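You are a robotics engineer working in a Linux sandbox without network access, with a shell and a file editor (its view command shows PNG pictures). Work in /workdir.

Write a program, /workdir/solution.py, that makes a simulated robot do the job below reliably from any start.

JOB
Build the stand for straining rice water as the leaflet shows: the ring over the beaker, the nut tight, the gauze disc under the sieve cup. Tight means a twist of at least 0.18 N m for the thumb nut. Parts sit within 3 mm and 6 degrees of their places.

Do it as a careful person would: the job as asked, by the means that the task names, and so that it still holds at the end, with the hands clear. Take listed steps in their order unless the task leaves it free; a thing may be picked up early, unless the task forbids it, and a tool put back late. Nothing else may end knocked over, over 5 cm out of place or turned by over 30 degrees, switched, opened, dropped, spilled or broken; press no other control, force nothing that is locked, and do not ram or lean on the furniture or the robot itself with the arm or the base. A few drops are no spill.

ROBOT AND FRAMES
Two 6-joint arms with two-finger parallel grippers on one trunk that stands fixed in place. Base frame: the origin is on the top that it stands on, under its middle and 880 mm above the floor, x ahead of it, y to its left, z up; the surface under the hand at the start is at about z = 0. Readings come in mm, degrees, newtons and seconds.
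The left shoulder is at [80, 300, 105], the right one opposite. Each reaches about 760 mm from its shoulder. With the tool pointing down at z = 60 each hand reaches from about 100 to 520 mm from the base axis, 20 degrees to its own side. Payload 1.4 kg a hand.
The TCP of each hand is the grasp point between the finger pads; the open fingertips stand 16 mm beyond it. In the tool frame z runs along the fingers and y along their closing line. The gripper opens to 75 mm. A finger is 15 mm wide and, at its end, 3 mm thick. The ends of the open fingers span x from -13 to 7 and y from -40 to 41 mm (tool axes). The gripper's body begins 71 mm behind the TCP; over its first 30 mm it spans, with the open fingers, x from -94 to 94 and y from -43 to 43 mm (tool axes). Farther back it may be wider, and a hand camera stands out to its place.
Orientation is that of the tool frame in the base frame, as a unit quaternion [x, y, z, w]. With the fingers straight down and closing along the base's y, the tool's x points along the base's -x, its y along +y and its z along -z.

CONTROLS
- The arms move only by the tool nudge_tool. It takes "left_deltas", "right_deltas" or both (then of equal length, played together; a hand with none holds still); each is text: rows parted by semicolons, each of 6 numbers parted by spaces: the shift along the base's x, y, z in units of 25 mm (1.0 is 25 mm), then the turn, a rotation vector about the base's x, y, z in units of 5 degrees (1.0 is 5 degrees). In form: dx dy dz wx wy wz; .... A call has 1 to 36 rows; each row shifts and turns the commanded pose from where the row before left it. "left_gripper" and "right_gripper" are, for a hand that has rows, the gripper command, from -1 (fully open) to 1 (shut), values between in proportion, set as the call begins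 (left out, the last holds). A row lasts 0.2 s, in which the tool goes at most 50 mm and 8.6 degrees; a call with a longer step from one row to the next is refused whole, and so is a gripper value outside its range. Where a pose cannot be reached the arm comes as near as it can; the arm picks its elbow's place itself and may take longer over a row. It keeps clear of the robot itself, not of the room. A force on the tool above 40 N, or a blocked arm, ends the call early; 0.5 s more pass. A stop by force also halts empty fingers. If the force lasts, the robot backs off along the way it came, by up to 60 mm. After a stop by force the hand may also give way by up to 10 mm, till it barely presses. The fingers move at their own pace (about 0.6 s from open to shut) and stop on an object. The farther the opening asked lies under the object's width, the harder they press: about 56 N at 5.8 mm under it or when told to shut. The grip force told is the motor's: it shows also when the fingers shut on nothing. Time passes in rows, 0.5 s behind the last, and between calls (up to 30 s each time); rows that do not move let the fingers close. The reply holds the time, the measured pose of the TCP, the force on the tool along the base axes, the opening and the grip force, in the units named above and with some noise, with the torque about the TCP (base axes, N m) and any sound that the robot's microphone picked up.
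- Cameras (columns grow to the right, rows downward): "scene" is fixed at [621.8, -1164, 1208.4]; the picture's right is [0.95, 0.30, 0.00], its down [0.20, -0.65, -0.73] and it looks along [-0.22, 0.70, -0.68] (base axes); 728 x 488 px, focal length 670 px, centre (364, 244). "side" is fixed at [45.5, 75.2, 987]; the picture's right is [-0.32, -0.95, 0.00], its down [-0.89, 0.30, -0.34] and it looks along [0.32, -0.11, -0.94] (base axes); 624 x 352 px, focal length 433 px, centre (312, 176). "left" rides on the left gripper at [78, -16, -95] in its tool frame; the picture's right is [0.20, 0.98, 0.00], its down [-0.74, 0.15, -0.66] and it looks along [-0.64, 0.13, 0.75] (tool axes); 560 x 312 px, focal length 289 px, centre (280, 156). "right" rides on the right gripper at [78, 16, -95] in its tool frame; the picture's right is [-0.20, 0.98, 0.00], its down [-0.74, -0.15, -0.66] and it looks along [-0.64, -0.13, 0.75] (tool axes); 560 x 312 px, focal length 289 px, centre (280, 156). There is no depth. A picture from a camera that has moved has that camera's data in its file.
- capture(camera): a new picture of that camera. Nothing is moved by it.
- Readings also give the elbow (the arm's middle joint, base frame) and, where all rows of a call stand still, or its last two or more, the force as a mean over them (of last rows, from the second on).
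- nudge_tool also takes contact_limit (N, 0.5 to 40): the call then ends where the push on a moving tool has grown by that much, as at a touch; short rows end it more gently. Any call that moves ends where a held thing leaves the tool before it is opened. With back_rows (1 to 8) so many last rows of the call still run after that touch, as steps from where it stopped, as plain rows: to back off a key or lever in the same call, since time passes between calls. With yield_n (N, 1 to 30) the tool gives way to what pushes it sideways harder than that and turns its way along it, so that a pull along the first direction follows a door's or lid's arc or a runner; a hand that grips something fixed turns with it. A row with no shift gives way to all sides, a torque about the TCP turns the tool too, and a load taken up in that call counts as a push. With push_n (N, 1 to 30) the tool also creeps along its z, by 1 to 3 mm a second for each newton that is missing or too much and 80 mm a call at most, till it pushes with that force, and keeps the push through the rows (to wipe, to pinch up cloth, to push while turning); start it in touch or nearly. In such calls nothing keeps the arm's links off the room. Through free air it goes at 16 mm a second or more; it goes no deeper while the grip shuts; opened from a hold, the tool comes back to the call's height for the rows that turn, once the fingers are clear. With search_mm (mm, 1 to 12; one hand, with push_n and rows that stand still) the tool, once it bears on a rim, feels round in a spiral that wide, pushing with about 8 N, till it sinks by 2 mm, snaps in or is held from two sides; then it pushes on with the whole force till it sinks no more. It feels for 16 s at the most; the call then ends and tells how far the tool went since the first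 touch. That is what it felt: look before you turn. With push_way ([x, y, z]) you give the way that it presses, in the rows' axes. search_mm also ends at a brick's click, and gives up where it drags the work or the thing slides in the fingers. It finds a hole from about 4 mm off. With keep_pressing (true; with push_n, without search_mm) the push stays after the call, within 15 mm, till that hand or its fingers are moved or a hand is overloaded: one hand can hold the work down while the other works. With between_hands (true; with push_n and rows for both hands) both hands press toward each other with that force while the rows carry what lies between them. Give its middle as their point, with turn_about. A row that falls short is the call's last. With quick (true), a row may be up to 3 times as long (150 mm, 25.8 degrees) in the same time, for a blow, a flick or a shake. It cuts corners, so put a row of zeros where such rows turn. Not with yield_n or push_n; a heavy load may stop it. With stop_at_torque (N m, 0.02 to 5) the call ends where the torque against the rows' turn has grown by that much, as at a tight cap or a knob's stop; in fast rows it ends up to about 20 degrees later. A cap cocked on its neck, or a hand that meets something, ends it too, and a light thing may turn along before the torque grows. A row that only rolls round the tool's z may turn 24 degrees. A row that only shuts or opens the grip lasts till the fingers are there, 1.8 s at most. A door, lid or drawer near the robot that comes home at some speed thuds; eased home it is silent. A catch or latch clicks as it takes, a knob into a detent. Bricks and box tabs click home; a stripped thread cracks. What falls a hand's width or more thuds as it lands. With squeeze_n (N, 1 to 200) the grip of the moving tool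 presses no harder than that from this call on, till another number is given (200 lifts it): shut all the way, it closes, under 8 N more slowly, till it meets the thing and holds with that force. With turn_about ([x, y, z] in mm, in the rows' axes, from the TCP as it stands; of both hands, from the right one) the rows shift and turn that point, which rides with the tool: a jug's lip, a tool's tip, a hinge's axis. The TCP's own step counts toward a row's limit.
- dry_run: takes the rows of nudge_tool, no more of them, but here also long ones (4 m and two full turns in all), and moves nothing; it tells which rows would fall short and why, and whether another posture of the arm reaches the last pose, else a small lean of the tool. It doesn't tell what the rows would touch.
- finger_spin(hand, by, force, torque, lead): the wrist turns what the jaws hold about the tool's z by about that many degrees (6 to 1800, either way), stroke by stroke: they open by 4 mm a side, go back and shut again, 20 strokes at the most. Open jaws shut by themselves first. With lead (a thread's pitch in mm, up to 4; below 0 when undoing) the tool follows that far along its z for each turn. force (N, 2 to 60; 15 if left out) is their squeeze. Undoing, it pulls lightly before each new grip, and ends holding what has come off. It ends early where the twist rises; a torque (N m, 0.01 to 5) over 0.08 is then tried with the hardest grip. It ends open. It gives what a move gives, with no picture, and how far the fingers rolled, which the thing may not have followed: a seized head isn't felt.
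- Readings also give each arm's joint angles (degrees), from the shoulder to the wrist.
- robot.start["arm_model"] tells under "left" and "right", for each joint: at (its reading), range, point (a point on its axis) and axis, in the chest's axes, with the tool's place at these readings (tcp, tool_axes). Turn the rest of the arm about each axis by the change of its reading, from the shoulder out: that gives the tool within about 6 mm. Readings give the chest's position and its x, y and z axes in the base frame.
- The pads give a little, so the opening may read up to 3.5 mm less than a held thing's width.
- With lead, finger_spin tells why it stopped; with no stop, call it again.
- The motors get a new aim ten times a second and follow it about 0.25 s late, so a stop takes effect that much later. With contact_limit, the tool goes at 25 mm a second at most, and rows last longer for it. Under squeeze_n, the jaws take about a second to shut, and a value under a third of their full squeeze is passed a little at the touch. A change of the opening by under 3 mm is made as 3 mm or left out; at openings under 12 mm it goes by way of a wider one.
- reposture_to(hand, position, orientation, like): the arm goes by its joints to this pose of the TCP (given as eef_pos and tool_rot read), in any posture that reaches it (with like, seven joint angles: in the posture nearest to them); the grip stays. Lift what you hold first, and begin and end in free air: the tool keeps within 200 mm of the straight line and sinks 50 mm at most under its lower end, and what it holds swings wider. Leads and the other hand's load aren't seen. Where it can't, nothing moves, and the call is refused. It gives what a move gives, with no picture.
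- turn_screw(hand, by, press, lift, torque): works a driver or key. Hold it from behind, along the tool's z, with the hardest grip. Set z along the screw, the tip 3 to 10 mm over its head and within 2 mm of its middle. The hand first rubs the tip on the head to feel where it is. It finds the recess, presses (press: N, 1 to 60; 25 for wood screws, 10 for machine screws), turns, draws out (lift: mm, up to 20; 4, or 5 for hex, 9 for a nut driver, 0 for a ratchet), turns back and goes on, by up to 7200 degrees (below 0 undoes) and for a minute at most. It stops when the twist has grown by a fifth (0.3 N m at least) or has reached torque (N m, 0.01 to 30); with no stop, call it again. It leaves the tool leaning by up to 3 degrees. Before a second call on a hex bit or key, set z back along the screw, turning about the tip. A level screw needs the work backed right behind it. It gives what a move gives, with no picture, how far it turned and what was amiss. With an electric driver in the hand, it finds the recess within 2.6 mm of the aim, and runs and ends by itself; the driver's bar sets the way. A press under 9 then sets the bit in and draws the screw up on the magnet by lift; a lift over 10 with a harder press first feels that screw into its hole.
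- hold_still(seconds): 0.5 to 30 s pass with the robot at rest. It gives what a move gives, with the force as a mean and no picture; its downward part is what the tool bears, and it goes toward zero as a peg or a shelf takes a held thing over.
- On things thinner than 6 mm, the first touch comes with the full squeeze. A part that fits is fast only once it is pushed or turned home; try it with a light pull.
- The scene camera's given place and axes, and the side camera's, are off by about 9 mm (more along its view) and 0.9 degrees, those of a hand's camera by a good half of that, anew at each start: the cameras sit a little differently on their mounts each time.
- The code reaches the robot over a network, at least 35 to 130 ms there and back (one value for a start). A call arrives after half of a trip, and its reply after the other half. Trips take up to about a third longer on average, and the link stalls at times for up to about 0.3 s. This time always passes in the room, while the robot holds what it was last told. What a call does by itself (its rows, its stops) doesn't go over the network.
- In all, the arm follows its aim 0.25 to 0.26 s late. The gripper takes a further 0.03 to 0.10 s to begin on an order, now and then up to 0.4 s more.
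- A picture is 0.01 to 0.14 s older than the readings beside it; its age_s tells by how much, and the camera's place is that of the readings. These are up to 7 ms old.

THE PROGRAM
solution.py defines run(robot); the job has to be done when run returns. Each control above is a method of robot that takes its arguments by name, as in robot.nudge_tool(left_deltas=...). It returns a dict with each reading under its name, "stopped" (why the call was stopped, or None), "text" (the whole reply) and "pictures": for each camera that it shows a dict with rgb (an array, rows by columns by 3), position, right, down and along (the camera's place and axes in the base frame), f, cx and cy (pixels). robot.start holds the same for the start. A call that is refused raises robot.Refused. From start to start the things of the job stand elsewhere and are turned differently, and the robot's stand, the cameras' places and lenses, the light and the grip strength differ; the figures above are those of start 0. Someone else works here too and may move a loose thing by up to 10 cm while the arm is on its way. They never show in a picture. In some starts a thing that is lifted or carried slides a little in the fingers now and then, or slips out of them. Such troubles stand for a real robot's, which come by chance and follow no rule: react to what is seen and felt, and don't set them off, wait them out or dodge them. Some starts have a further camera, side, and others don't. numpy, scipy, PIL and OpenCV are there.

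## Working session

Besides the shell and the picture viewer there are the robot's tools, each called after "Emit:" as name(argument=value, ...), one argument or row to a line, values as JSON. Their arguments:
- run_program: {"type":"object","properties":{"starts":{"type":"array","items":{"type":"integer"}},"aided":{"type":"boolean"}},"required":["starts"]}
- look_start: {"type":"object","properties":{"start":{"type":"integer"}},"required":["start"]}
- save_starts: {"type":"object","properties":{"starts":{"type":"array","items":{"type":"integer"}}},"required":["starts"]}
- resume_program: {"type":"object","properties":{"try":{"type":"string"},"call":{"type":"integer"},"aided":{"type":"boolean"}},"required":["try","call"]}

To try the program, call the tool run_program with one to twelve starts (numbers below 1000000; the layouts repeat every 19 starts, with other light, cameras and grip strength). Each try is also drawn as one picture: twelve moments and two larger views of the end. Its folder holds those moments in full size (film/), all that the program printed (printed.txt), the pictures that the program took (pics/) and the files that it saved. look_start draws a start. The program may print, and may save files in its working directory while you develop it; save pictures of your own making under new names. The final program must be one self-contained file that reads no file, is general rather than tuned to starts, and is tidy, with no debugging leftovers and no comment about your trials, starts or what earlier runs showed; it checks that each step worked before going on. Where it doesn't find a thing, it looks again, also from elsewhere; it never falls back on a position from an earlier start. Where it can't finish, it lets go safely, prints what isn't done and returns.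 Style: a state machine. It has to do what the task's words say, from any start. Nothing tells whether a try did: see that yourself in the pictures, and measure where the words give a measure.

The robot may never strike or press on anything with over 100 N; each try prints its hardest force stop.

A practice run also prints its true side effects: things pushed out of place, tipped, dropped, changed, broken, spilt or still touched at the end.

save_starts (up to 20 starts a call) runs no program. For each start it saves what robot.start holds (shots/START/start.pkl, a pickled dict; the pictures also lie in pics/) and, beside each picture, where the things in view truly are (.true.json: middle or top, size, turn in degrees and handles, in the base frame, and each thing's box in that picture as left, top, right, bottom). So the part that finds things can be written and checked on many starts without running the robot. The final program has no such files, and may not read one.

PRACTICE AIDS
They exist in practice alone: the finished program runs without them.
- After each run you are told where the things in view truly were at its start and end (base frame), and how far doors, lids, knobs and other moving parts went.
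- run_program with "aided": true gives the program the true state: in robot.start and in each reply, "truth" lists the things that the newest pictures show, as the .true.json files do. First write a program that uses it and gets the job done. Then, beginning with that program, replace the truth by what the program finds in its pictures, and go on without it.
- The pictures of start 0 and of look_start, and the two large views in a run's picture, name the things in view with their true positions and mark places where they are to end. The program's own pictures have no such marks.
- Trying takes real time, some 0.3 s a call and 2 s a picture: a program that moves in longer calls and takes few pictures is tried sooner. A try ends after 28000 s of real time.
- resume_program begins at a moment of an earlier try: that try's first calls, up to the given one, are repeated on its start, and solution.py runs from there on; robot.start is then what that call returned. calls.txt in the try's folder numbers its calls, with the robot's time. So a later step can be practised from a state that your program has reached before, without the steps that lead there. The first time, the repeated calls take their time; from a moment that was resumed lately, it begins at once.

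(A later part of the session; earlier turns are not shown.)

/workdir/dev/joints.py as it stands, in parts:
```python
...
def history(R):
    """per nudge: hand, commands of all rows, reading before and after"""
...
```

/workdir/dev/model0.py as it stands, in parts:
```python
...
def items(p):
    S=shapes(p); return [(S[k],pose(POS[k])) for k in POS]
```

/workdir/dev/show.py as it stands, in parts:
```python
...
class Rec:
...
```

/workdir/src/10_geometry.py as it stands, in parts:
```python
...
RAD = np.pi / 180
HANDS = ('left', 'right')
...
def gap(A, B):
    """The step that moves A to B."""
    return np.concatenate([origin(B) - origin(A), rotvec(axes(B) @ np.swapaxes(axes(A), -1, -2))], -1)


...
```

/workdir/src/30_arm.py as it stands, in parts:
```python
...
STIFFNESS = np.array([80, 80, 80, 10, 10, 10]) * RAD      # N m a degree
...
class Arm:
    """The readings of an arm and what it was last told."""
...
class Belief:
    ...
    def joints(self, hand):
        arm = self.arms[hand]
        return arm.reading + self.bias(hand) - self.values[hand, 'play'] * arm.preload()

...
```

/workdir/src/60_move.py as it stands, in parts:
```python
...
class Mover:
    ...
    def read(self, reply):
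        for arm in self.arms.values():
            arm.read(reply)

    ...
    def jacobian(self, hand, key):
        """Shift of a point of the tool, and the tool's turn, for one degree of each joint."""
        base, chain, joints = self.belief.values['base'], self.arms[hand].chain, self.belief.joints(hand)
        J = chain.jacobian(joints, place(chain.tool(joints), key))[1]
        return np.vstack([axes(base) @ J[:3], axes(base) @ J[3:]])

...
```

```bash
cd /workdir && python3 dev/joints.py 019_start0 669-697 | cut -c1-200; cat dev/joints.py
```

```text
669 l 6 peak [-0.68 -7.26 13.53 -9.10  0.62  1.12] moved [-0.47 -5.78 14.02 -7.88 -0.08 -0.33] lag [-0.20 -1.48 -0.49 -1.21  0.70 -0.67]
670 l 4 peak [-0.10 -2.88  0.06 -2.34 -2.14 -0.37] moved [ 0.06 -0.03  1.39 -1.00 -0.40 -0.03] lag [-0.16 -0.27 -1.33 -0.15 -0.67 -0.34]
671 l 4 peak [-0.12 -3.52  0.09 -2.37 -0.64 -1.03] moved [-0.01 -1.00  0.92 -0.55  0.07 -0.11] lag [-0.10 -0.00 -0.84 -0.63 -0.71 -0.41]
672 l 4 peak [-0.15 -3.28  0.09 -2.51 -0.64  1.84] moved [-0.01 -0.03  0.59 -0.94  0.02  0.53] lag [-0.13 -0.46 -0.51 -0.39 -0.66  0.64]
673 l 3 peak [-0.13 -4.21  0.08 -2.46 -0.64  0.60] moved [-0.02 -1.59  1.53 -0.81 -0.07 -0.01] lag [-0.11  0.83 -1.47 -0.01 -0.57  0.61]
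674 l 4 peak [-0.14  2.60  0.09 -2.13 -0.65  0.61] moved [ 0.01 -0.02  2.06 -1.50  0.03 -0.03] lag [-0.15  0.38 -1.98  0.30 -0.68  0.63]
675 l 4 peak [-0.12 -3.46  0.09 -2.20 -0.64  0.60] moved [ 0.04 -1.72  1.00 -1.27 -0.02  0.04] lag [-0.16  0.67 -0.92 -0.01 -0.62  0.57]
676 l 3 peak [-0.12  3.16  0.09 -2.01 -0.65 -1.62] moved [-0.03  0.06  1.36 -0.57 -0.05 -0.33] lag [-0.09  0.43 -1.29 -0.24 -0.59 -0.50]
677 l 4 peak [-0.16 -3.44  0.09 -2.25 -0.65  1.33] moved [-0.01 -0.82  0.82 -1.15  0.08  0.12] lag [-0.14  0.18 -0.74 -0.17 -0.73  0.78]
680 l 3 peak [-0.12 -0.18  0.07 -1.30 -2.22  0.60] moved [-0.01 -0.00  0.06 -0.08 -0.24  0.03] lag [-0.11 -0.18  0.00 -0.44 -0.77  0.57]
681 l 3 peak [-0.14 -2.52  0.05 -0.39 -1.99  0.61] moved [-0.05 -0.11  0.62 -0.03 -0.09 -0.03] lag [-0.09 -0.24 -0.58 -0.35 -0.73  0.63]
682 l 3 peak [-0.15 -3.02  0.07 -2.22 -2.20  0.60] moved [-0.01 -0.03  0.37 -0.26 -0.22  0.05] lag [-0.14 -0.53 -0.31 -0.69 -0.66  0.55]
683 l 3 peak [-0.12 -3.72  0.06 -2.55 -0.64 -1.26] moved [ 0.03 -1.07  0.46 -0.34  0.12 -0.24] lag [-0.15  0.35 -0.41 -0.64 -0.76 -0.35]
684 l 3 peak [-0.12  3.36  0.07 -2.88 -0.63  1.46] moved [ 0.00  0.41  0.83 -0.87 -0.04  0.18] lag [-0.12  0.03 -0.77 -0.15 -0.59  0.63]
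685 l 3 peak [-0.14 -3.33  0.07 -2.22 -0.64  0.60] moved [-0.08 -0.47  0.28 -0.24 -0.12  0.00] lag [-0.06 -0.28 -0.22 -0.58 -0.52  0.60]
686 l 3 peak [-0.17 -2.79  0.05 -2.41 -2.08  0.61] moved [-0.07 -0.04  0.42 -0.29 -0.48 -0.01] lag [-0.10 -0.37 -0.37 -0.51 -0.34  0.61]
687 l 3 peak [-0.15 -3.51  0.06 -2.66 -0.67 -2.21] moved [ 0.01 -0.19 -0.01 -0.17  0.05 -0.83] lag [-0.16 -0.41  0.06 -0.70 -0.72 -0.26]
690 l 3 peak [-0.12 -3.33  0.04 -2.61 -0.63  2.01] moved [ 0.11 -0.20  0.16 -0.37  0.00  0.45] lag [-0.22 -0.19 -0.13 -0.34 -0.64  0.62]
691 l 3 peak [-0.09 -0.16  0.04 -2.11  2.40  0.61] moved [-0.02 -0.02  0.74 -0.57  0.72 -0.02] lag [-0.07 -0.13 -0.69  0.08  0.41  0.62]
692 l 3 peak [-0.17 -3.88  0.07 -1.80 -2.52  0.61] moved [-0.13 -0.76  0.49 -0.18 -0.65  0.06] lag [-0.04  0.11 -0.42 -0.36 -0.62  0.55]
693 l 3 peak [-0.19 -0.17  0.06 -2.23 -2.05  0.61] moved [ 0.02  0.03 -0.00 -0.07 -0.32 -0.02] lag [-0.21 -0.20  0.06 -0.69 -0.66  0.63]
694 l 4 peak [-0.10 -0.15  0.03 -2.44 -0.64 -1.56] moved [ 0.00  0.01  0.02 -0.26 -0.03 -0.72] lag [-0.10 -0.17  0.01 -0.42 -0.61 -0.48]
695 l 3 peak [-0.15 -0.15  0.04 -0.38 -0.64  1.57] moved [-0.05 -0.04  0.08 -0.06 -0.08  0.42] lag [-0.10 -0.11 -0.05 -0.32 -0.56  0.43]
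696 l 3 peak [-0.15 -0.16  0.04 -0.38 -0.65 -0.88] moved [ 0.03  0.05 -0.08  0.08  0.05 -0.11] lag [-0.18 -0.21  0.12 -0.47 -0.70 -0.37]
697 l 3 peak [-0.11 -0.15  0.03 -0.38 -0.64 -1.33] moved [-0.01 -0.06  0.11 -0.11 -0.02 -0.17] lag [-0.10 -0.09 -0.08 -0.27 -0.62 -0.52]
exec(open('/workdir/dev/show.py').read().split('\nif __na'+'me__')[0])
np.set_printoptions(precision=2,suppress=True,linewidth=220,sign=' ',floatmode='fixed')
def history(R):
    """per nudge: hand, commands of all rows, reading before and after"""
    arms={h:Arm(h,R.start) for h in HANDS}; T={h:arms[h].pose.copy() for h in HANDS}; out=[]
    for i,(n,k,r) in enumerate(R.calls[1:],1):
        if isinstance(r,str) or n=='capture': continue
        before={h:arms[h].reading.copy() for h in HANDS}; c0={h:arms[h].command.copy() for h in HANDS}
        for a in arms.values(): a.read(r)
        if n=='reposture_to':
            h=k['hand']; T[h]=pose(k['position'],Rotation.from_quat(k['orientation']).as_matrix()); arms[h].command=arms[h].chain.solve(T[h],arms[h].reading)[0]
        elif n=='nudge_tool':
            for h in HANDS:
                if h+'_deltas' in k:
                    Ts=[]
                    for row in k[h+'_deltas'].split(';'):
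                        T[h]=moved(T[h],np.array(row.split(),float)*[25,25,25,5,5,5]); Ts.append(T[h])
                    q=arms[h].chain.solve(np.array(Ts),arms[h].reading)[0]; arms[h].command=q[-1]
                    out.append(dict(i=i,hand=h,cmds=q,c0=c0[h],before=before[h],after=arms[h].reading.copy(),stopped=r['stopped'],wrench=arms[h].wrench,t=r['t']))
    return out
if __name__=='__main__':
    R=Rec(sys.argv[1]); rng=[tuple(map(int,a.split('-'))) for a in sys.argv[2:]]
    for e in history(R):
        if any(a<=e['i']<=b for a,b in rng):
            d=e['cmds']-e['before']; ext=d[np.argmax(abs(d),0),range(6)]
            print(e['i'],e['hand'][0],len(d),'peak',ext,'moved',e['after']-e['before'],'lag',e['cmds'][-1]-e['after'])
```

```bash
cd /workdir && ./L 019_start0 663 667 150 | grep route; python3 dev/joints.py 019_start0 662-668 698-712 767-776| cut -c1-200;  python3 - <<'E'
import pickle
calls,sn=pickle.load(open('/workdir/runs/019_start0/calls.pkl','rb'))
for i in (664,665,669,670,671,673,674,675,690,750): print(i,calls[i][2]['left_joint angles'],calls[i][2]['left_force'],calls[i][2]['left_wrist_torque'],calls[i][2]['text'].splitlines()[-1][:150])
E
```

```text
663 route l 3 to [19 -26 270] [44 35 30 76 91 -1]
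665 route r 2 to [-56 -146 278] [17 -9 85 68 61 -33]
662 l 7 peak [-0.14 -4.12 -4.64  7.04  0.64 -0.40] moved [-0.08 -2.14 -2.52  5.04 -0.02 -0.03] lag [-0.06 -1.98 -2.11  1.99  0.66 -0.36]
664 l 36 peak [-31.55  17.94 -81.85  72.79 -18.55  14.00] moved [-31.22  16.17 -79.48  70.94 -12.28  13.02] lag [-0.33  1.76 -2.38  1.86  1.10  0.98]
665 l 2 peak [-0.53  2.07 -2.88  2.22  1.18  1.02] moved [-0.08 -0.15  0.32 -0.08  0.03  0.01] lag [-0.45  2.23 -3.20  2.30  1.16  1.01]
666 r 12 peak [ 20.32  18.07 -23.99 -13.67 -21.74 -12.17] moved [ 19.56  17.93 -22.57 -13.34 -21.74 -12.23] lag [ 0.76  0.14 -1.42 -0.33  0.00  0.06]
700 l 3 peak [-0.15 -0.16  0.04 -0.39 -0.64 -1.34] moved [-0.01  0.03 -0.02  0.07 -0.01 -0.22] lag [-0.14 -0.19  0.06 -0.45 -0.63 -0.40]
701 l 3 peak [-0.12 -0.15  0.03 -2.10 -0.64 -1.19] moved [ 0.04 -0.06  0.17 -0.12  0.05 -0.13] lag [-0.17 -0.09 -0.14 -0.37 -0.69 -0.40]
702 l 3 peak [-0.11 -0.16  0.04 -2.15  1.76 -0.38] moved [-0.01  0.01  0.45 -0.34  0.39  0.00] lag [-0.11 -0.17 -0.41 -0.18  0.54 -0.38]
703 l 3 peak [-0.14 -3.31  0.06 -2.02  0.65  2.35] moved [-0.03 -0.54  0.27 -0.28  0.00  0.78] lag [-0.11  0.02 -0.21 -0.28  0.64  0.54]
704 l 3 peak [-0.14 -0.17  0.05 -1.79  0.64  1.24] moved [-0.02  0.05 -0.04  0.07 -0.00  0.16] lag [-0.13 -0.22  0.09 -0.57  0.64  0.62]
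705 l 3 peak [-0.13 -0.15  0.03 -2.16  0.64  0.61] moved [ 0.03 -0.01  0.04 -0.13  0.02  0.01] lag [-0.16 -0.14 -0.01 -0.39  0.62  0.59]
706 l 3 peak [-0.12 -0.16  0.04 -0.38  0.64 -1.38] moved [ 0.03 -0.03  0.05 -0.04  0.03 -0.12] lag [-0.15 -0.12 -0.01 -0.34  0.60 -0.53]
707 l 3 peak [-0.12 -0.16  0.04 -0.38  0.64 -1.67] moved [-0.08  0.01 -0.01  0.01 -0.07 -0.35] lag [-0.04 -0.16  0.05 -0.40  0.71 -0.27]
710 l 3 peak [-0.19 -0.15  0.03 -0.38  0.62  1.89] moved [ 0.03  0.02  0.19  0.00  0.09  0.55] lag [-0.22 -0.18 -0.16 -0.38  0.53  0.57]
711 l 3 peak [-0.09 -0.15  0.04 -2.22  0.64 -2.31] moved [ 0.03 -0.03  0.69 -0.46 -0.05 -0.57] lag [-0.12 -0.12 -0.64 -0.10  0.68 -0.47]
712 l 3 peak [-0.14 -3.32  0.07 -2.18  0.62 -1.52] moved [-0.01 -0.09  0.08 -0.04 -0.04 -0.29] lag [-0.12 -0.54 -0.02 -0.65  0.66 -0.27]
767 l 3 peak [-0.11 -0.14 -0.09 -0.38 -0.61 -1.66] moved [ 0.04  0.01  0.01  0.03  0.03 -0.21] lag [-0.15 -0.16 -0.09 -0.41 -0.64 -0.50]
768 l 2 peak [-0.12  1.98 -0.09 -0.38 -0.62 -0.38] moved [ 0.07  0.16  0.29  0.02  0.01  0.07] lag [-0.20  1.82 -0.38 -0.40 -0.63 -0.45]
769 l 2 peak [-0.20  2.13 -0.38 -0.40 -0.63 -0.45] moved [-0.07  0.27  0.03  0.02 -0.02 -0.09] lag [-0.13  1.86 -0.41 -0.42 -0.61 -0.35]
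770 l 2 peak [-0.13  2.11 -0.41 -0.42 -0.61 -0.35] moved [ 0.03  0.29 -0.02 -0.15  0.09 -0.03] lag [-0.16  1.82 -0.38 -0.26 -0.70 -0.32]
771 l 4 peak [ 0.11 -1.23  1.83  1.95  0.13  0.04] moved [ 0.09 -0.18  0.64 -0.61  0.06  0.04] lag [ 0.02 -0.18  1.19  2.56  0.07  0.00]
772 l 2 peak [ 0.14 -0.48  0.18 -0.44  0.38  0.35] moved [ 0.05  0.02 -0.08 -0.08  0.10  0.12] lag [ 0.09 -0.50  0.26 -0.37  0.28  0.23]
775 l 1 peak [ 0.09 -0.50  0.26 -0.37  0.28  0.23] moved [ 0.02 -0.02  0.01  0.02  0.00  0.01] lag [ 0.07 -0.48  0.26 -0.38  0.27  0.22]
776 l 8 peak [  0.23   2.78 -10.86  10.11   0.66   0.63] moved [ 0.02  1.10 -8.83  7.89 -0.08  0.14] lag [ 0.21  1.15 -2.03  2.22  0.74  0.49]
664 [43.5, 34.0, 0.0, 30.7, 77.0, 89.2, -2.0] [-2.8, 3.1, -3.8] [-0.03, 0.02, -0.06] chest axes: [[1.0, 0.0, 0.0], [0.0, 1.0, 0.0], [0.0, 0.0, 1.0]]
665 [43.4, 33.8, 0.0, 31.0, 76.9, 89.2, -2.0] [-2.0, 1.1, -0.7] [-0.06, -0.02, -0.06] chest axes: [[1.0, 0.0, 0.0], [0.0, 1.0, 0.0], [0.0, 0.0, 1.0]]
669 [42.9, 28.1, 0.0, 45.0, 69.1, 89.2, -2.3] [2.3, -3.9, 3.0] [0.03, 0.04, -0.01] chest axes: [[1.0, 0.0, 0.0], [0.0, 1.0, 0.0], [0.0, 0.0, 1.0]]
670 [42.9, 28.1, 0.0, 46.4, 68.1, 88.8, -2.3] [2.4, -3.3, 1.7] [0.03, 0.03, 0.01] chest axes: [[1.0, 0.0, 0.0], [0.0, 1.0, 0.0], [0.0, 0.0, 1.0]]
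671 [42.9, 27.1, 0.0, 47.3, 67.5, 88.9, -2.4] [0.5, -1.2, 0.8] [0.05, 0.0, -0.01] chest axes: [[1.0, 0.0, 0.0], [0.0, 1.0, 0.0], [0.0, 0.0, 1.0]]
673 [42.9, 25.4, 0.0, 49.4, 65.8, 88.8, -2.0] [0.9, -1.0, 1.7] [0.05, -0.02, -0.01] chest axes: [[1.0, 0.0, 0.0], [0.0, 1.0, 0.0], [0.0, 0.0, 1.0]]
674 [42.9, 25.4, 0.0, 51.5, 64.3, 88.8, -2.0] [0.8, 0.0, -0.7] [0.03, 0.0, 0.0] chest axes: [[1.0, 0.0, 0.0], [0.0, 1.0, 0.0], [0.0, 0.0, 1.0]]
675 [42.9, 23.7, 0.0, 52.5, 63.0, 88.8, -1.9] [-0.6, -0.4, 0.2] [0.0, 0.01, -0.02] chest axes: [[1.0, 0.0, 0.0], [0.0, 1.0, 0.0], [0.0, 0.0, 1.0]]
690 [42.8, 21.2, 0.0, 57.9, 58.7, 87.9, -2.5] [1.4, -1.2, 1.1] [0.03, -0.02, -0.01] chest axes: [[1.0, 0.0, 0.0], [0.0, 1.0, 0.0], [0.0, 0.0, 1.0]]
750 [42.6, 19.7, 0.0, 60.6, 56.4, 87.1, -3.2] [-0.3, -0.7, -0.6] [0.02, -0.01, 0.03] chest axes: [[1.0, 0.0, 0.0], [0.0, 1.0, 0.0], [0.0, 0.0, 1.0]]
```

```bash
cd /workdir && cat > dev/lags2.py <<'E'
exec(open('/workdir/dev/joints.py').read().split('\nif __na'+'me__')[0])
def rows(run):
    R=Rec(run); arms={h:Arm(h,R.start) for h in HANDS}; out={h:[] for h in HANDS}
    log=open(R.run+'/log.txt').read().splitlines()
    skip=[(int(l.split()[0]),l.split()[2]) for l in log if l.split()[1]=='==']
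    for e in history(R):
        st=[s for i,s in skip if i<e['i']][-1]
        if st in('stroke','tighten','screw','insert') or e['stopped'] or len(e['cmds'])<5: continue
        ch=arms[e['hand']].chain; q=e['after']; d=np.diff(np.vstack([e['c0'],e['cmds']]),axis=0)
        tool,J=ch.jacobian(q); lever=-J[2]/RAD/1000     # m, torque per N of weight
        tail=d[-3:].sum(0); ok=(abs(q-e['before'])>2)&(np.sign(tail)==np.sign(q-e['before']))&(abs(d[-1])<1.2)
        out[e['hand']].append((e['cmds'][-1]-q,np.sign(tail),ok,lever,q,st in('carry','lift','align','set_down'),e['i']))
    return out
if __name__=='__main__':
  for run in sys.argv[1:]:
    for h,L in rows(run).items():
        lag,way,ok,lever,q,held,idx=map(np.array,zip(*L)); s='%s %s'%(run,h[0])
        for j in range(6):
            m=ok[:,j]
            if m.sum()<6 or abs(way[m,j].mean())>.9: s+=' | j%d -'%(j+1); continue
            if j in(1,2,3):
                A=np.c_[way[m,j],lever[m,j]/STIFFNESS[j]]; x=np.linalg.lstsq(A,lag[m,j],rcond=None)[0]; r=lag[m,j]-A@x
                s+=' | j%d f%.2f W%.1f r%.2f n%d'%(j+1,x[0],-x[1],r.std(),m.sum())
            else:
                A=np.c_[way[m,j],np.ones(m.sum())]; x=np.linalg.lstsq(A,lag[m,j],rcond=None)[0]; r=lag[m,j]-A@x
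                s+=' | j%d f%.2f b%.2f r%.2f'%(j+1,x[0],x[1],r.std())
        print(s)
E
python3 dev/lags2.py 019_start0 019_start1 019_start2 019_start5 013_start25 018_start25 2>&1 | tail -14; python3 - <<'E'
exec(open('/workdir/dev/lags2.py').read().split('\nif __na'+'me__')[0])
for l in rows('019_start0')['left']:
    lag,way,ok,lever,q,held,i=l
    if ok[2]: print(i,'H' if held else ' ',q.round(),'lev',lever[1:4],'lag',lag[1:4]*np.where(ok[1:4],1,np.nan),way[1:4].astype(int))
E
```

```text
019_start0 l | j1 f0.27 b0.09 r0.18 | j2 f1.25 W-0.4 r0.52 n40 | j3 f1.21 W2.5 r0.48 n60 | j4 f1.49 W-0.2 r0.36 n59 | j5 f1.14 b0.02 r0.42 | j6 f0.83 b0.09 r0.25
019_start0 r | j1 f0.57 b-0.02 r0.36 | j2 f1.11 W0.8 r0.54 n24 | j3 f1.09 W0.1 r0.50 n34 | j4 f1.57 W-1.4 r0.58 n34 | j5 f0.88 b0.24 r0.46 | j6 f0.68 b0.23 r0.41
019_start1 l | j1 f0.45 b-0.03 r0.17 | j2 f1.91 W-0.9 r5.02 n26 | j3 f1.09 W0.7 r0.35 n26 | j4 f1.33 W0.5 r0.32 n27 | j5 f0.98 b-0.07 r0.15 | j6 f2.22 b-1.46 r6.15
019_start1 r | j1 f0.68 b0.10 r0.75 | j2 f2.36 W4.7 r3.36 n27 | j3 f1.90 W-2.9 r2.34 n26 | j4 f1.58 W-0.4 r0.59 n25 | j5 f1.66 b0.54 r1.68 | j6 f2.22 b1.11 r3.99
019_start2 l | j1 f0.77 b0.33 r0.64 | j2 f1.05 W-0.1 r0.57 n24 | j3 f1.25 W1.9 r0.59 n33 | j4 f1.55 W-0.6 r0.56 n34 | j5 f0.89 b-0.23 r0.40 | j6 f1.14 b0.01 r0.55
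019_start2 r | j1 f1.06 b0.79 r2.25 | j2 f1.01 W-0.6 r0.51 n26 | j3 f1.10 W1.8 r0.41 n37 | j4 f2.04 W1.0 r1.93 n43 | j5 f1.05 b0.06 r0.15 | j6 f0.86 b0.07 r0.28
019_start5 l | j1 - | j2 f1.33 W0.1 r0.58 n6 | j3 f1.45 W0.0 r1.22 n9 | j4 f1.66 W0.6 r0.78 n9 | j5 - | j6 -
019_start5 r | j1 - | j2 - | j3 - | j4 - | j5 - | j6 -
013_start25 l | j1 f0.52 b-0.10 r0.14 | j2 f1.25 W0.2 r0.48 n17 | j3 f1.20 W1.5 r0.33 n28 | j4 f1.32 W0.3 r0.36 n28 | j5 - | j6 f1.02 b-0.05 r0.25
013_start25 r | j1 f0.51 b0.07 r0.21 | j2 f0.81 W-1.2 r0.27 n11 | j3 f1.07 W0.8 r0.46 n15 | j4 f1.42 W0.1 r0.32 n12 | j5 f0.80 b0.04 r0.22 | j6 f0.95 b0.09 r0.28
018_start25 l | j1 f5.21 b-30.32 r3.91 | j2 f-15.57 W-116.5 r18.75 n6 | j3 f-3.66 W28.2 r12.08 n11 | j4 f-1.99 W-6.8 r10.30 n8 | j5 f-5.82 b22.70 r9.81 | j6 f-2.84 b31.88 r2.23
018_start25 r | j1 f-0.32 b-45.44 r11.33 | j2 f-4.35 W-51.5 r26.78 n9 | j3 f-8.69 W-19.8 r16.34 n16 | j4 f3.02 W-18.6 r3.50 n15 | j5 - | j6 f-0.41 b1.06 r6.62
6   [  35.00   38.00   53.00   61.00  107.00   27.00] lev [ 0.49  0.32  0.08] lag [ 1.86 -1.84 -1.25] [ 1 -1 -1]
10   [  34.00   39.00   56.00   58.00  107.00   28.00] lev [ 0.49  0.33  0.08] lag [  nan  1.37 -1.93] [ 1  1 -1]
12   [  33.00   39.00   60.00   53.00  107.00   27.00] lev [ 0.49  0.33  0.08] lag [  nan  0.07 -1.06] [ 1  1 -1]
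15 H [  33.00   41.00   47.00   63.00  107.00   28.00] lev [ 0.50  0.32  0.08] lag [ 1.87 -2.32  1.78] [ 1 -1  1]
17 H [  41.00   22.00   67.00   66.00  111.00   35.00] lev [ 0.41  0.31  0.07] lag [-2.05  0.82  1.11] [-1  1  1]
21 H [  40.00   21.00   71.00   62.00  110.00   34.00] lev [ 0.41  0.32  0.07] lag [  nan  0.94 -1.77] [-1  1 -1]
38   [  42.00   18.00   78.00   57.00  111.00   35.00] lev [ 0.40  0.32  0.07] lag [  nan -1.78  1.77] [-1 -1  1]
43   [ -3.00 -27.00 107.00  82.00  81.00 -23.00] lev [ 0.15  0.27  0.03] lag [-0.90  1.02  1.29] [-1  1  1]
45   [ 38.00 -13.00 118.00  56.00  85.00  -9.00] lev [ 0.23  0.29  0.04] lag [ 0.99  0.87 -1.47] [ 1  1 -1]
47   [ 33.00  -2.00 109.00  55.00  85.00 -12.00] lev [ 0.28  0.29  0.04] lag [ 1.11 -1.36   nan] [ 1 -1 -1]
51   [ 34.00  -1.00 113.00  50.00  85.00 -12.00] lev [ 0.28  0.29  0.04] lag [  nan  0.77 -1.49] [ 1  1 -1]
53   [ 34.00   0.00 115.00  46.00  85.00 -11.00] lev [ 0.28  0.28  0.03] lag [  nan  0.89 -1.48] [ 1  1 -1]
56 H [ 34.00  -0.00 110.00  53.00  84.00 -11.00] lev [ 0.28  0.28  0.03] lag [  nan -1.52  1.24] [-1 -1  1]
58 H [43.00 43.00 46.00 72.00 87.00 -3.00] lev [ 0.46  0.28  0.03] lag [ 1.89 -2.33  1.71] [ 1 -1  1]
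62 H [43.00 42.00 52.00 68.00 88.00 -3.00] lev [ 0.46  0.28  0.03] lag [  nan  0.73 -1.48] [ 1  1 -1]
73   [43.00 44.00 44.00 75.00 88.00 -2.00] lev [ 0.45  0.27  0.03] lag [  nan -2.06  1.85] [-1 -1  1]
78   [ -3.00 -27.00 107.00  82.00  81.00 -23.00] lev [ 0.15  0.26  0.03] lag [  nan  0.86   nan] [ 1  1 -1]
82   [ 34.00  -8.00 112.00  45.00  74.00 -23.00] lev [ 0.30  0.34  0.09] lag [ 0.85  0.69 -1.58] [ 1  1 -1]
84   [ -3.00 -27.00 107.00  83.00  80.00 -23.00] lev [ 0.15  0.26  0.03] lag [-0.87 -1.02  1.09] [-1 -1  1]
85   [  58.00    1.00  114.00   46.00  117.00   52.00] lev [ 0.30  0.30  0.05] lag [ 1.33  0.79 -1.52] [ 1  1 -1]
89   [  57.00    3.00  118.00   40.00  117.00   51.00] lev [ 0.31  0.29  0.05] lag [  nan  0.83 -1.53] [ 1  1 -1]
91   [  56.00    5.00  120.00   36.00  117.00   50.00] lev [ 0.31  0.29  0.05] lag [  nan  0.69 -1.53] [ 1  1 -1]
94 H [  56.00    3.00  115.00   43.00  117.00   50.00] lev [ 0.31  0.30  0.05] lag [  nan -1.63  0.85] [-1 -1  1]
96 H [  41.00   25.00   53.00   77.00  111.00   35.00] lev [ 0.41  0.30  0.07] lag [ 1.12 -1.35  0.78] [ 1 -1  1]
104 H [  42.00   21.00   64.00   69.00  111.00   36.00] lev [ 0.40  0.31  0.07] lag [  nan  0.36 -1.84] [-1  1 -1]
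146   [  43.00   19.00   65.00   70.00  112.00   37.00] lev [ 0.40  0.31  0.07] lag [  nan -1.57  1.51] [-1 -1  1]
151   [ -3.00 -27.00 107.00  81.00  81.00 -22.00] lev [ 0.15  0.27  0.04] lag [-0.77  0.95   nan] [-1  1 -1]
181   [ 40.00 -14.00 131.00  35.00  93.00   9.00] lev [ 0.26  0.32  0.08] lag [ 0.59  0.90 -1.53] [ 1  1 -1]
185   [ 40.00 -12.00 135.00  28.00  93.00   8.00] lev [ 0.26  0.31  0.08] lag [ 1.14  0.48 -1.23] [ 1  1 -1]
189 H [ 40.00 -11.00 133.00  30.00  93.00   8.00] lev [ 0.26  0.31  0.07] lag [-1.23 -1.92  1.31] [-1 -1  1]
191 H [ 36.00  23.00  57.00  72.00  91.00   6.00] lev [ 0.41  0.30  0.07] lag [ 2.06 -3.14  2.09] [ 1 -1  1]
195 H [ 37.00  21.00  63.00  68.00  92.00   6.00] lev [ 0.40  0.31  0.07] lag [-1.44 -0.55 -1.02] [-1  1 -1]
486   [  49.00   19.00   65.00   73.00  127.00   54.00] lev [ 0.39  0.30  0.07] lag [  nan -0.91  0.97] [ 1 -1  1]
489   [ -2.00 -27.00 107.00  82.00  81.00 -22.00] lev [ 0.15  0.27  0.04] lag [-0.72  0.95   nan] [-1  1 -1]
490   [ 11.00  13.00  92.00  38.00  78.00 -14.00] lev [ 0.42  0.36  0.11] lag [ 1.14 -1.19 -1.88] [ 1 -1 -1]
494   [ 11.00  15.00  94.00  32.00  78.00 -14.00] lev [ 0.43  0.36  0.11] lag [ 1.24  0.96 -1.45] [ 1  1 -1]
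500 H [ 11.00  17.00  81.00  45.00  78.00 -14.00] lev [ 0.44  0.36  0.11] lag [  nan -1.59  1.31] [-1 -1  1]
502 H [ 41.00  30.00  38.00  75.00  97.00   7.00] lev [ 0.45  0.31  0.11] lag [ 1.59 -2.03  1.57] [ 1 -1  1]
506 H [ 40.00  23.00  59.00  61.00  96.00   6.00] lev [ 0.45  0.34  0.11] lag [-2.49  1.45 -2.21] [-1  1 -1]
509 H [ 41.00  21.00  65.00  56.00  96.00   7.00] lev [ 0.45  0.35  0.11] lag [  nan  1.49 -2.38] [ 1  1 -1]
523   [ 41.00  22.00  59.00  63.00  96.00   8.00] lev [ 0.44  0.34  0.11] lag [  nan -1.84  1.84] [ 1 -1  1]
528   [ -3.00 -27.00 107.00  82.00  81.00 -22.00] lev [ 0.15  0.27  0.04] lag [-0.50  0.67   nan] [-1  1 -1]
550 H [ 35.00   3.00  69.00  77.00  74.00 -22.00] lev [ 0.32  0.30  0.09] lag [ 1.30 -1.84 -1.15] [ 1 -1 -1]
573   [ -3.00 -27.00 107.00  82.00  81.00 -22.00] lev [ 0.15  0.27  0.03] lag [-0.67  0.86   nan] [-1  1 -1]
580   [ 58.00  56.00  41.00  56.00  95.00  11.00] lev [ 0.54  0.32  0.07] lag [  nan -0.76 -0.87] [-1  1 -1]
590 H [ 58.00  57.00  35.00  59.00  95.00  10.00] lev [ 0.55  0.33  0.08] lag [ 1.85 -2.20  1.98] [ 1 -1  1]
593 H [ 37.00 -13.00 129.00  37.00  77.00 -22.00] lev [ 0.26  0.32  0.07] lag [  nan  0.72  1.27] [ 1  1  1]
595 H [ 38.00 -11.00 134.00  31.00  77.00 -21.00] lev [ 0.26  0.31  0.07] lag [  nan  0.45 -1.49] [ 1  1 -1]
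602   [ 36.00 -14.00 129.00  40.00  76.00 -22.00] lev [ 0.25  0.31  0.07] lag [-1.25 -1.66  1.78] [-1 -1  1]
606   [ -3.00 -27.00 107.00  83.00  81.00 -22.00] lev [ 0.14  0.26  0.03] lag [  nan -1.44  1.38] [ 1 -1  1]
623 H [ 10.00  13.00  76.00  78.00  35.00 -73.00] lev [ 0.34  0.28  0.03] lag [ 1.36 -1.62 -1.03] [ 1 -1 -1]
651   [ -3.00 -27.00 107.00  83.00  81.00 -22.00] lev [ 0.14  0.26  0.03] lag [-0.66  0.85  1.33] [-1  1  1]
653   [ 76.00  14.00 113.00   7.00 104.00 -14.00] lev [ 0.43  0.37  0.14] lag [ 1.37  0.48 -1.21] [ 1  1 -1]
662 H [ 75.00  18.00 110.00   6.00 102.00 -15.00] lev [ 0.45  0.37  0.14] lag [-1.98 -2.11  1.99] [-1 -1  1]
664 H [43.00 34.00 31.00 77.00 89.00 -2.00] lev [ 0.46  0.31  0.11] lag [ 1.76 -2.38  1.86] [ 1 -1  1]
669 H [43.00 28.00 45.00 69.00 89.00 -2.00] lev [ 0.45  0.33  0.11] lag [-1.48 -0.49 -1.21] [-1  1 -1]
776   [43.00 21.00 54.00 62.00 87.00 -3.00] lev [ 0.45  0.35  0.13] lag [  nan -2.03  2.22] [-1 -1  1]
781   [ -2.00 -27.00 107.00  82.00  81.00 -22.00] lev [ 0.14  0.27  0.04] lag [-0.39  0.41  1.85] [-1  1  1]
783   [  46.00   10.00   76.00   73.00  101.00   28.00] lev [ 0.34  0.29  0.05] lag [ 0.71 -1.01 -1.28] [ 1 -1 -1]
785   [ -2.00 -27.00 107.00  82.00  81.00 -22.00] lev [ 0.15  0.26  0.03] lag [-0.83  0.66  1.72] [-1  1  1]
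```

```bash
cd /workdir && python3 - <<'E'
exec(open('/workdir/dev/joints.py').read().split('\nif __na'+'me__')[0])
R=Rec('019_start0'); arms={h:Arm(h,R.start) for h in HANDS}
H=history(R)
for e in H:
    if e['hand']=='left' and (e['i'] in (6,15,17,43,45,58,62,189,191,195,490,502,506,653,662,664,665,669,670,671,673,674,675,676,690,750,776,781)):
        ch=arms['left'].chain; J=ch.jacobian(e['after'])[1]; w=e['wrench']
        tau=J[:3].T@w[:3]/RAD/1000+J[3:].T@w[3:]
        lag=e['cmds'][-1]-e['after']
        print(e['i'],'q3 %.0f'%e['after'][2],'lag',lag[1:4],'from F',(-tau/STIFFNESS)[1:4],'cart',gap(ch.tool(e['after']),ch.tool(e['cmds'][-1]))[:3])
E
```

```text
6 q3 53 lag [ 1.86 -1.84 -1.25] from F [-0.67 -1.16 -7.93] cart [13.27 -1.04 -3.10]
15 q3 47 lag [ 1.87 -2.32  1.78] from F [-0.66 -1.15 -8.06] cart [ 0.76 -0.18 -5.85]
17 q3 67 lag [-2.05  0.82  1.11] from F [ 0.22  0.83  6.14] cart [-10.29   1.97   8.31]
43 q3 107 lag [-0.90  1.02  1.29] from F [ 0.08  0.31  1.77] cart [-9.13 -2.92 -2.99]
45 q3 118 lag [ 0.99  0.87 -1.47] from F [ 0.07 -0.06 -1.29] cart [ 2.92 -0.16 -7.55]
58 q3 46 lag [ 1.89 -2.33  1.71] from F [-0.67 -1.11 -7.65] cart [ 4.14  3.97 -4.91]
62 q3 52 lag [-2.04  0.73 -1.48] from F [ 0.13  0.89  7.85] cart [  5.46   0.71  13.66]
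189 q3 133 lag [-1.23 -1.92  1.31] from F [-0.41 -0.41 -0.06] cart [ 5.63 -2.49 14.66]
191 q3 57 lag [ 2.06 -3.14  2.09] from F [-0.56 -0.93 -5.41] cart [ 1.57 -2.35 -0.78]
195 q3 63 lag [-1.44 -0.55 -1.02] from F [ 0.27  0.73  4.96] cart [ 1.88 -2.14 14.65]
490 q3 92 lag [ 1.14 -1.19 -1.88] from F [-0.18 -0.69 -4.45] cart [10.51 -8.53  3.30]
502 q3 38 lag [ 1.59 -2.03  1.57] from F [-0.75 -1.14 -8.27] cart [ 0.40 -0.89 -4.11]
506 q3 59 lag [-2.49  1.45 -2.21] from F [ 0.21  0.83  6.40] cart [-0.73 -0.56 14.91]
653 q3 113 lag [ 1.37  0.48 -1.21] from F [ 0.24  0.26  0.71] cart [-0.18 -0.28 -9.96]
662 q3 110 lag [-1.98 -2.11  1.99] from F [-0.46 -0.32 -0.61] cart [ 3.75 -3.81 25.03]
664 q3 31 lag [ 1.76 -2.38  1.86] from F [-0.76 -1.01 -7.61] cart [ 3.74  3.66 -4.97]
665 q3 31 lag [ 2.23 -3.20  2.30] from F [ 0.07 -0.21 -2.87] cart [ 4.77  4.18 -5.15]
669 q3 45 lag [-1.48 -0.49 -1.21] from F [ 0.49  0.95  7.04] cart [  3.78   2.23  17.13]
670 q3 46 lag [-0.27 -1.33 -0.15] from F [ 0.13  0.64  5.83] cart [ 1.17 -1.63 10.18]
671 q3 47 lag [-0.00 -0.84 -0.63] from F [ 0.11  0.25  1.79] cart [ 2.08 -3.16  6.28]
673 q3 49 lag [ 0.83 -1.47 -0.01] from F [ 0.40  0.49  2.68] cart [ 2.47 -3.92  2.12]
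674 q3 51 lag [ 0.38 -1.98  0.30] from F [-0.30 -0.14  0.14] cart [ 1.43 -3.03  8.18]
675 q3 52 lag [ 0.67 -0.92 -0.01] from F [ 0.08  0.03 -0.10] cart [ 1.72 -2.86  0.33]
676 q3 54 lag [ 0.43 -1.29 -0.24] from F [ 0.43  0.30  0.50] cart [ 2.63 -3.29  4.95]
690 q3 58 lag [-0.19 -0.13 -0.34] from F [ 0.16  0.41  2.97] cart [ 0.36 -0.98  3.11]
750 q3 61 lag [-0.15 -0.09 -0.37] from F [-0.23 -0.14 -0.20] cart [ 0.71 -0.89  2.71]
776 q3 54 lag [ 1.15 -2.03  2.22] from F [-0.32 -0.66 -4.57] cart [-1.26  1.28 -1.62]
781 q3 107 lag [-0.39  0.41  1.85] from F [ 0.15  0.54  2.39] cart [-9.04 -1.69 -1.76]
```

```bash
cd /workdir && ./L 019_start0 180 490 200 | grep -E "STOPPED|swing [0-9]" | sed 's/tcp.*lag/lag/' | cut -c1-90 | awk 'NR%2==1 || /STOP/'; python3 dev/joints.py 019_start0 181-196 653-662| cut -c1-200; python3 - <<'E'
import pickle
calls,sn=pickle.load(open('/workdir/runs/019_start0/calls.pkl','rb'))
print(calls[191][2]['text'][-420:]); print(calls[664][2]['text'][-300:])
E
```

```text
301 swing 120 to 24.0 lag [0.43 1.87 -2.36 2.93 1.74 1.92] w 47.6
321 swing 125 to 24.2 lag [0.49 2.44 -3.43 3.47 1.79 1.97] w 47.6
340 swing 125 to 24.3 lag [0.39 1.95 -2.52 3.06 1.47 1.97] w 48.0
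350 STOPPED stopped in row 24 (left hand): the torque grew by the amount asked; the comman
353 swing 112 to 24.3 lag [0.4 1.83 -2.31 2.99 1.45 2.11] w 47.6
385 swing 124 to 24.6 lag [0.46 1.15 -0.79 2.05 1.49 1.9] w 48.0
402 swing 124 to 24.6 lag [0.34 0.74 -0.45 1.73 1.44 1.74] w 47.6
418 swing 125 to 24.7 lag [0.51 0.96 -0.57 1.92 1.66 1.88] w 47.6
438 swing 124 to 24.6 lag [0.51 1.07 -1.02 2.28 1.69 1.91] w 48.0
453 swing 125 to 25.2 lag [0.53 0.42 0.22 0.86 1.43 1.27] w 48.0
468 swing 125 to 24.6 lag [0.7 0.69 -0.35 2.2 1.64 2.12] w 47.6
473 STOPPED stopped in row 8 (left hand): the torque grew by the amount asked; the command
476 swing 30 to 24.1 lag [0.25 1.67 -1.92 2.83 1.58 2.15] w 48.4
181 l 19 peak [ 44.42  13.77  24.69 -48.14  13.54  32.22] moved [ 43.98  13.18  23.79 -46.62  12.26  31.54] lag [ 0.44  0.59  0.90 -1.53  1.28  0.68]
183 l 2 peak [ 0.15  0.05 -0.00 -0.47  0.56  0.45] moved [-0.01 -0.05  0.08 -0.07 -0.07 -0.07] lag [ 0.16  0.10 -0.08 -0.39  0.64  0.52]
184 l 1 peak [ 0.16  0.10 -0.08 -0.39  0.64  0.52] moved [ 0.01  0.01 -0.01 -0.01  0.00  0.01] lag [ 0.14  0.09 -0.07 -0.39  0.64  0.51]
185 l 7 peak [-0.70  3.74  4.25 -7.90  1.39 -1.23] moved [-0.47  2.60  3.77 -6.67  0.17 -0.68] lag [-0.23  1.14  0.48 -1.23  1.21 -0.52]
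187 l 5 peak [-0.47  3.77  2.11 -5.11  0.56  1.10] moved [-0.23  2.75  1.47 -3.78 -0.09  0.21] lag [-0.25  1.01  0.64 -1.33  0.65  0.90]
188 l 1 peak [-0.25  1.01  0.64 -1.33  0.65  0.90] moved [-0.04  0.37 -0.01 -0.19  0.04  0.10] lag [-0.21  0.64  0.65 -1.14  0.62  0.80]
189 l 7 peak [-0.09 -3.46 -5.68  7.71  0.59  0.44] moved [-0.06 -2.23 -3.75  6.40 -0.05 -0.05] lag [-0.03 -1.23 -1.92  1.31  0.64  0.49]
191 l 33 peak [ -6.75  35.59 -78.84  43.88  -4.12  -7.27] moved [ -3.15  33.52 -75.70  41.79  -1.44  -2.77] lag [ 0.54  2.06 -3.14  2.09  1.30  0.88]
192 r 15 peak [ 26.63  30.55 -26.95 -18.84 -26.79 -21.02] moved [ 26.37  29.46 -25.49 -17.58 -25.67 -20.16] lag [ 0.26  1.09 -1.47 -1.27 -1.12 -0.86]
195 l 5 peak [ 0.61 -3.57  5.47 -4.64  2.15  0.44] moved [ 0.27 -2.13  6.02 -3.62  0.73 -0.01] lag [ 0.34 -1.44 -0.55 -1.02  0.79  0.44]
196 l 3 peak [ 0.17 -3.06  0.06 -3.65  0.60  1.78] moved [-0.01 -0.19  0.13 -0.92  0.07  0.46] lag [ 0.19 -0.10 -0.07 -0.09  0.52  0.36]
653 l 29 peak [ 79.13  42.09   6.88 -76.73  23.68   8.98] moved [ 78.75  40.72   6.40 -75.52  22.51   8.26] lag [ 0.38  1.37  0.48 -1.21  1.17  0.72]
655 l 2 peak [ 0.12  0.09  0.02 -0.36  0.63  0.61] moved [-0.05 -0.03 -0.02 -0.07 -0.01  0.08] lag [ 0.17  0.12  0.04 -0.29  0.64  0.53]
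656 l 1 peak [ 0.17  0.12  0.05 -0.29  0.64  0.53] moved [-0.06 -0.04  0.06 -0.01  0.02 -0.09] lag [ 0.24  0.16 -0.01 -0.29  0.62  0.62]
657 l 6 peak [-0.71  5.17 -2.15 -5.28 -2.48 -1.66] moved [-0.51  3.81 -0.43 -3.86 -1.27 -0.61] lag [-0.20  1.36 -1.65 -1.43 -1.21 -1.05]
659 l 5 peak [-1.03  3.92 -1.85 -3.60 -2.92 -1.39] moved [-0.47  2.66 -0.29 -2.41 -1.38 -0.61] lag [-0.55  1.26 -1.56 -1.19 -1.54 -0.79]
660 l 3 peak [-0.03  0.10 -0.04 -0.36  2.85 -0.36] moved [ 0.01 -0.06  0.07 -0.15  0.62 -0.06] lag [-0.04  0.16 -0.11 -0.21  0.85 -0.30]
661 l 1 peak [-0.04  0.16 -0.11 -0.21  0.85 -0.30] moved [ 0.05  0.00  0.00 -0.00  0.05 -0.00] lag [-0.09  0.16 -0.11 -0.20  0.81 -0.30]
662 l 7 peak [-0.14 -4.12 -4.64  7.04  0.64 -0.40] moved [-0.08 -2.14 -2.52  5.04 -0.02 -0.03] lag [-0.06 -1.98 -2.11  1.99  0.66 -0.36]
tool_rot: [-0.185, 0.967, 0.041, 0.172]
right_force: [0.4, 0.6, 1.2]
right_wrist_torque: [0.0, -0.01, -0.02]
right_gripper_width: 74.9
right_grip_force: 0.1
right_joint angles: [-2.7, -27.4, 0.0, 107.1, 81.9, 80.9, -22.9]
right_elbow: [-41.0, -295.0, 339.1]
left joints allow a turn about the tool's z of: [130.0, -110.0]
chest position: [-0.1, 0.2, 105.1]
chest axes: [[1.0, 0.0, 0.0], [0.0, 1.0, 0.0], [0.0, 0.0, 1.0]]
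er_width: 74.5
right_grip_force: 0.1
right_joint angles: [-2.3, -27.0, 0.0, 107.4, 81.1, 81.3, -22.6]
right_elbow: [-40.0, -296.0, 339.9]
left joints allow a turn about the tool's z of: [120.0, -120.0]
chest position: [-0.1, 0.2, 105.1]
chest axes: [[1.0, 0.0, 0.0], [0.0, 1.0, 0.0], [0.0, 0.0, 1.0]]
```

```bash
cd /workdir && python3 - <<'E'
src=open('/workdir/dev/joints.py').read().split('\nif __na'+'me__')[0].replace("np.array(row.split(),float)*","Q(np.array(row.split(),float))*")
exec(src)
R=Rec('019_start0'); log=open(R.run+'/log.txt').read().splitlines()
ids=[int(l.split()[0]) for l in log if ' swing 1' in l]
for name,Q in (('exact',lambda v:v),('r2',lambda v:v.round(2)),('r3',lambda v:v.round(3)),('f16',lambda v:v.astype(np.float16).astype(float)),('dead.01',lambda v:v*(abs(v)>.01)),('trunc2',lambda v:np.trunc(v*100)/100)):
    H={e['i']:e for e in history(R)}
    L=np.array([H[i]['cmds'][-1]-H[i]['after'] for i in ids]); print(name,L.std(0),L[:,2])
E
```

```text
exact [ 0.10  0.59  1.09  0.70  0.11  0.24] [-2.36 -3.03 -3.43 -3.77 -2.53 -2.31 -1.76 -0.79 -1.12 -0.44 -1.31 -0.57 -1.14 -1.02 -1.02  0.22 -1.14 -0.35]
r2 [ 0.17  0.78  1.30  0.80  0.35  0.43] [-1.22 -1.95 -2.84 -3.87 -3.18 -2.87 -0.82 -0.23 -0.85 -0.67 -1.52 -0.30 -0.88 -0.62 -0.46  0.65  0.40  0.87]
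r3 [ 0.10  0.61  1.11  0.72  0.11  0.24] [-2.47 -3.06 -3.41 -3.73 -2.48 -2.31 -1.74 -0.74 -1.04 -0.37 -1.28 -0.59 -1.13 -0.98 -0.95  0.31 -1.06 -0.30]
f16 [ 0.10  0.59  1.08  0.69  0.12  0.24] [-2.32 -2.97 -3.37 -3.69 -2.45 -2.31 -1.74 -0.76 -1.07 -0.40 -1.27 -0.54 -1.12 -1.01 -1.01  0.25 -1.10 -0.32]
dead.01 [ 0.31  1.70  2.90  1.29  0.29  0.35] [-1.60 -1.77 -1.59 -1.07  0.65 -2.24 -1.29  0.39  0.88  2.20  1.92  3.06  3.22  4.07  4.48  6.26  5.52  7.06]
trunc2 [ 0.53  1.52  4.84  2.84  1.45  0.88] [-10.07  -9.64  -9.69  -8.68  -7.23  -0.30  -1.17   0.28   0.83   2.13   1.44   1.81   1.43   1.51   1.82   3.40   2.08   3.19]
```

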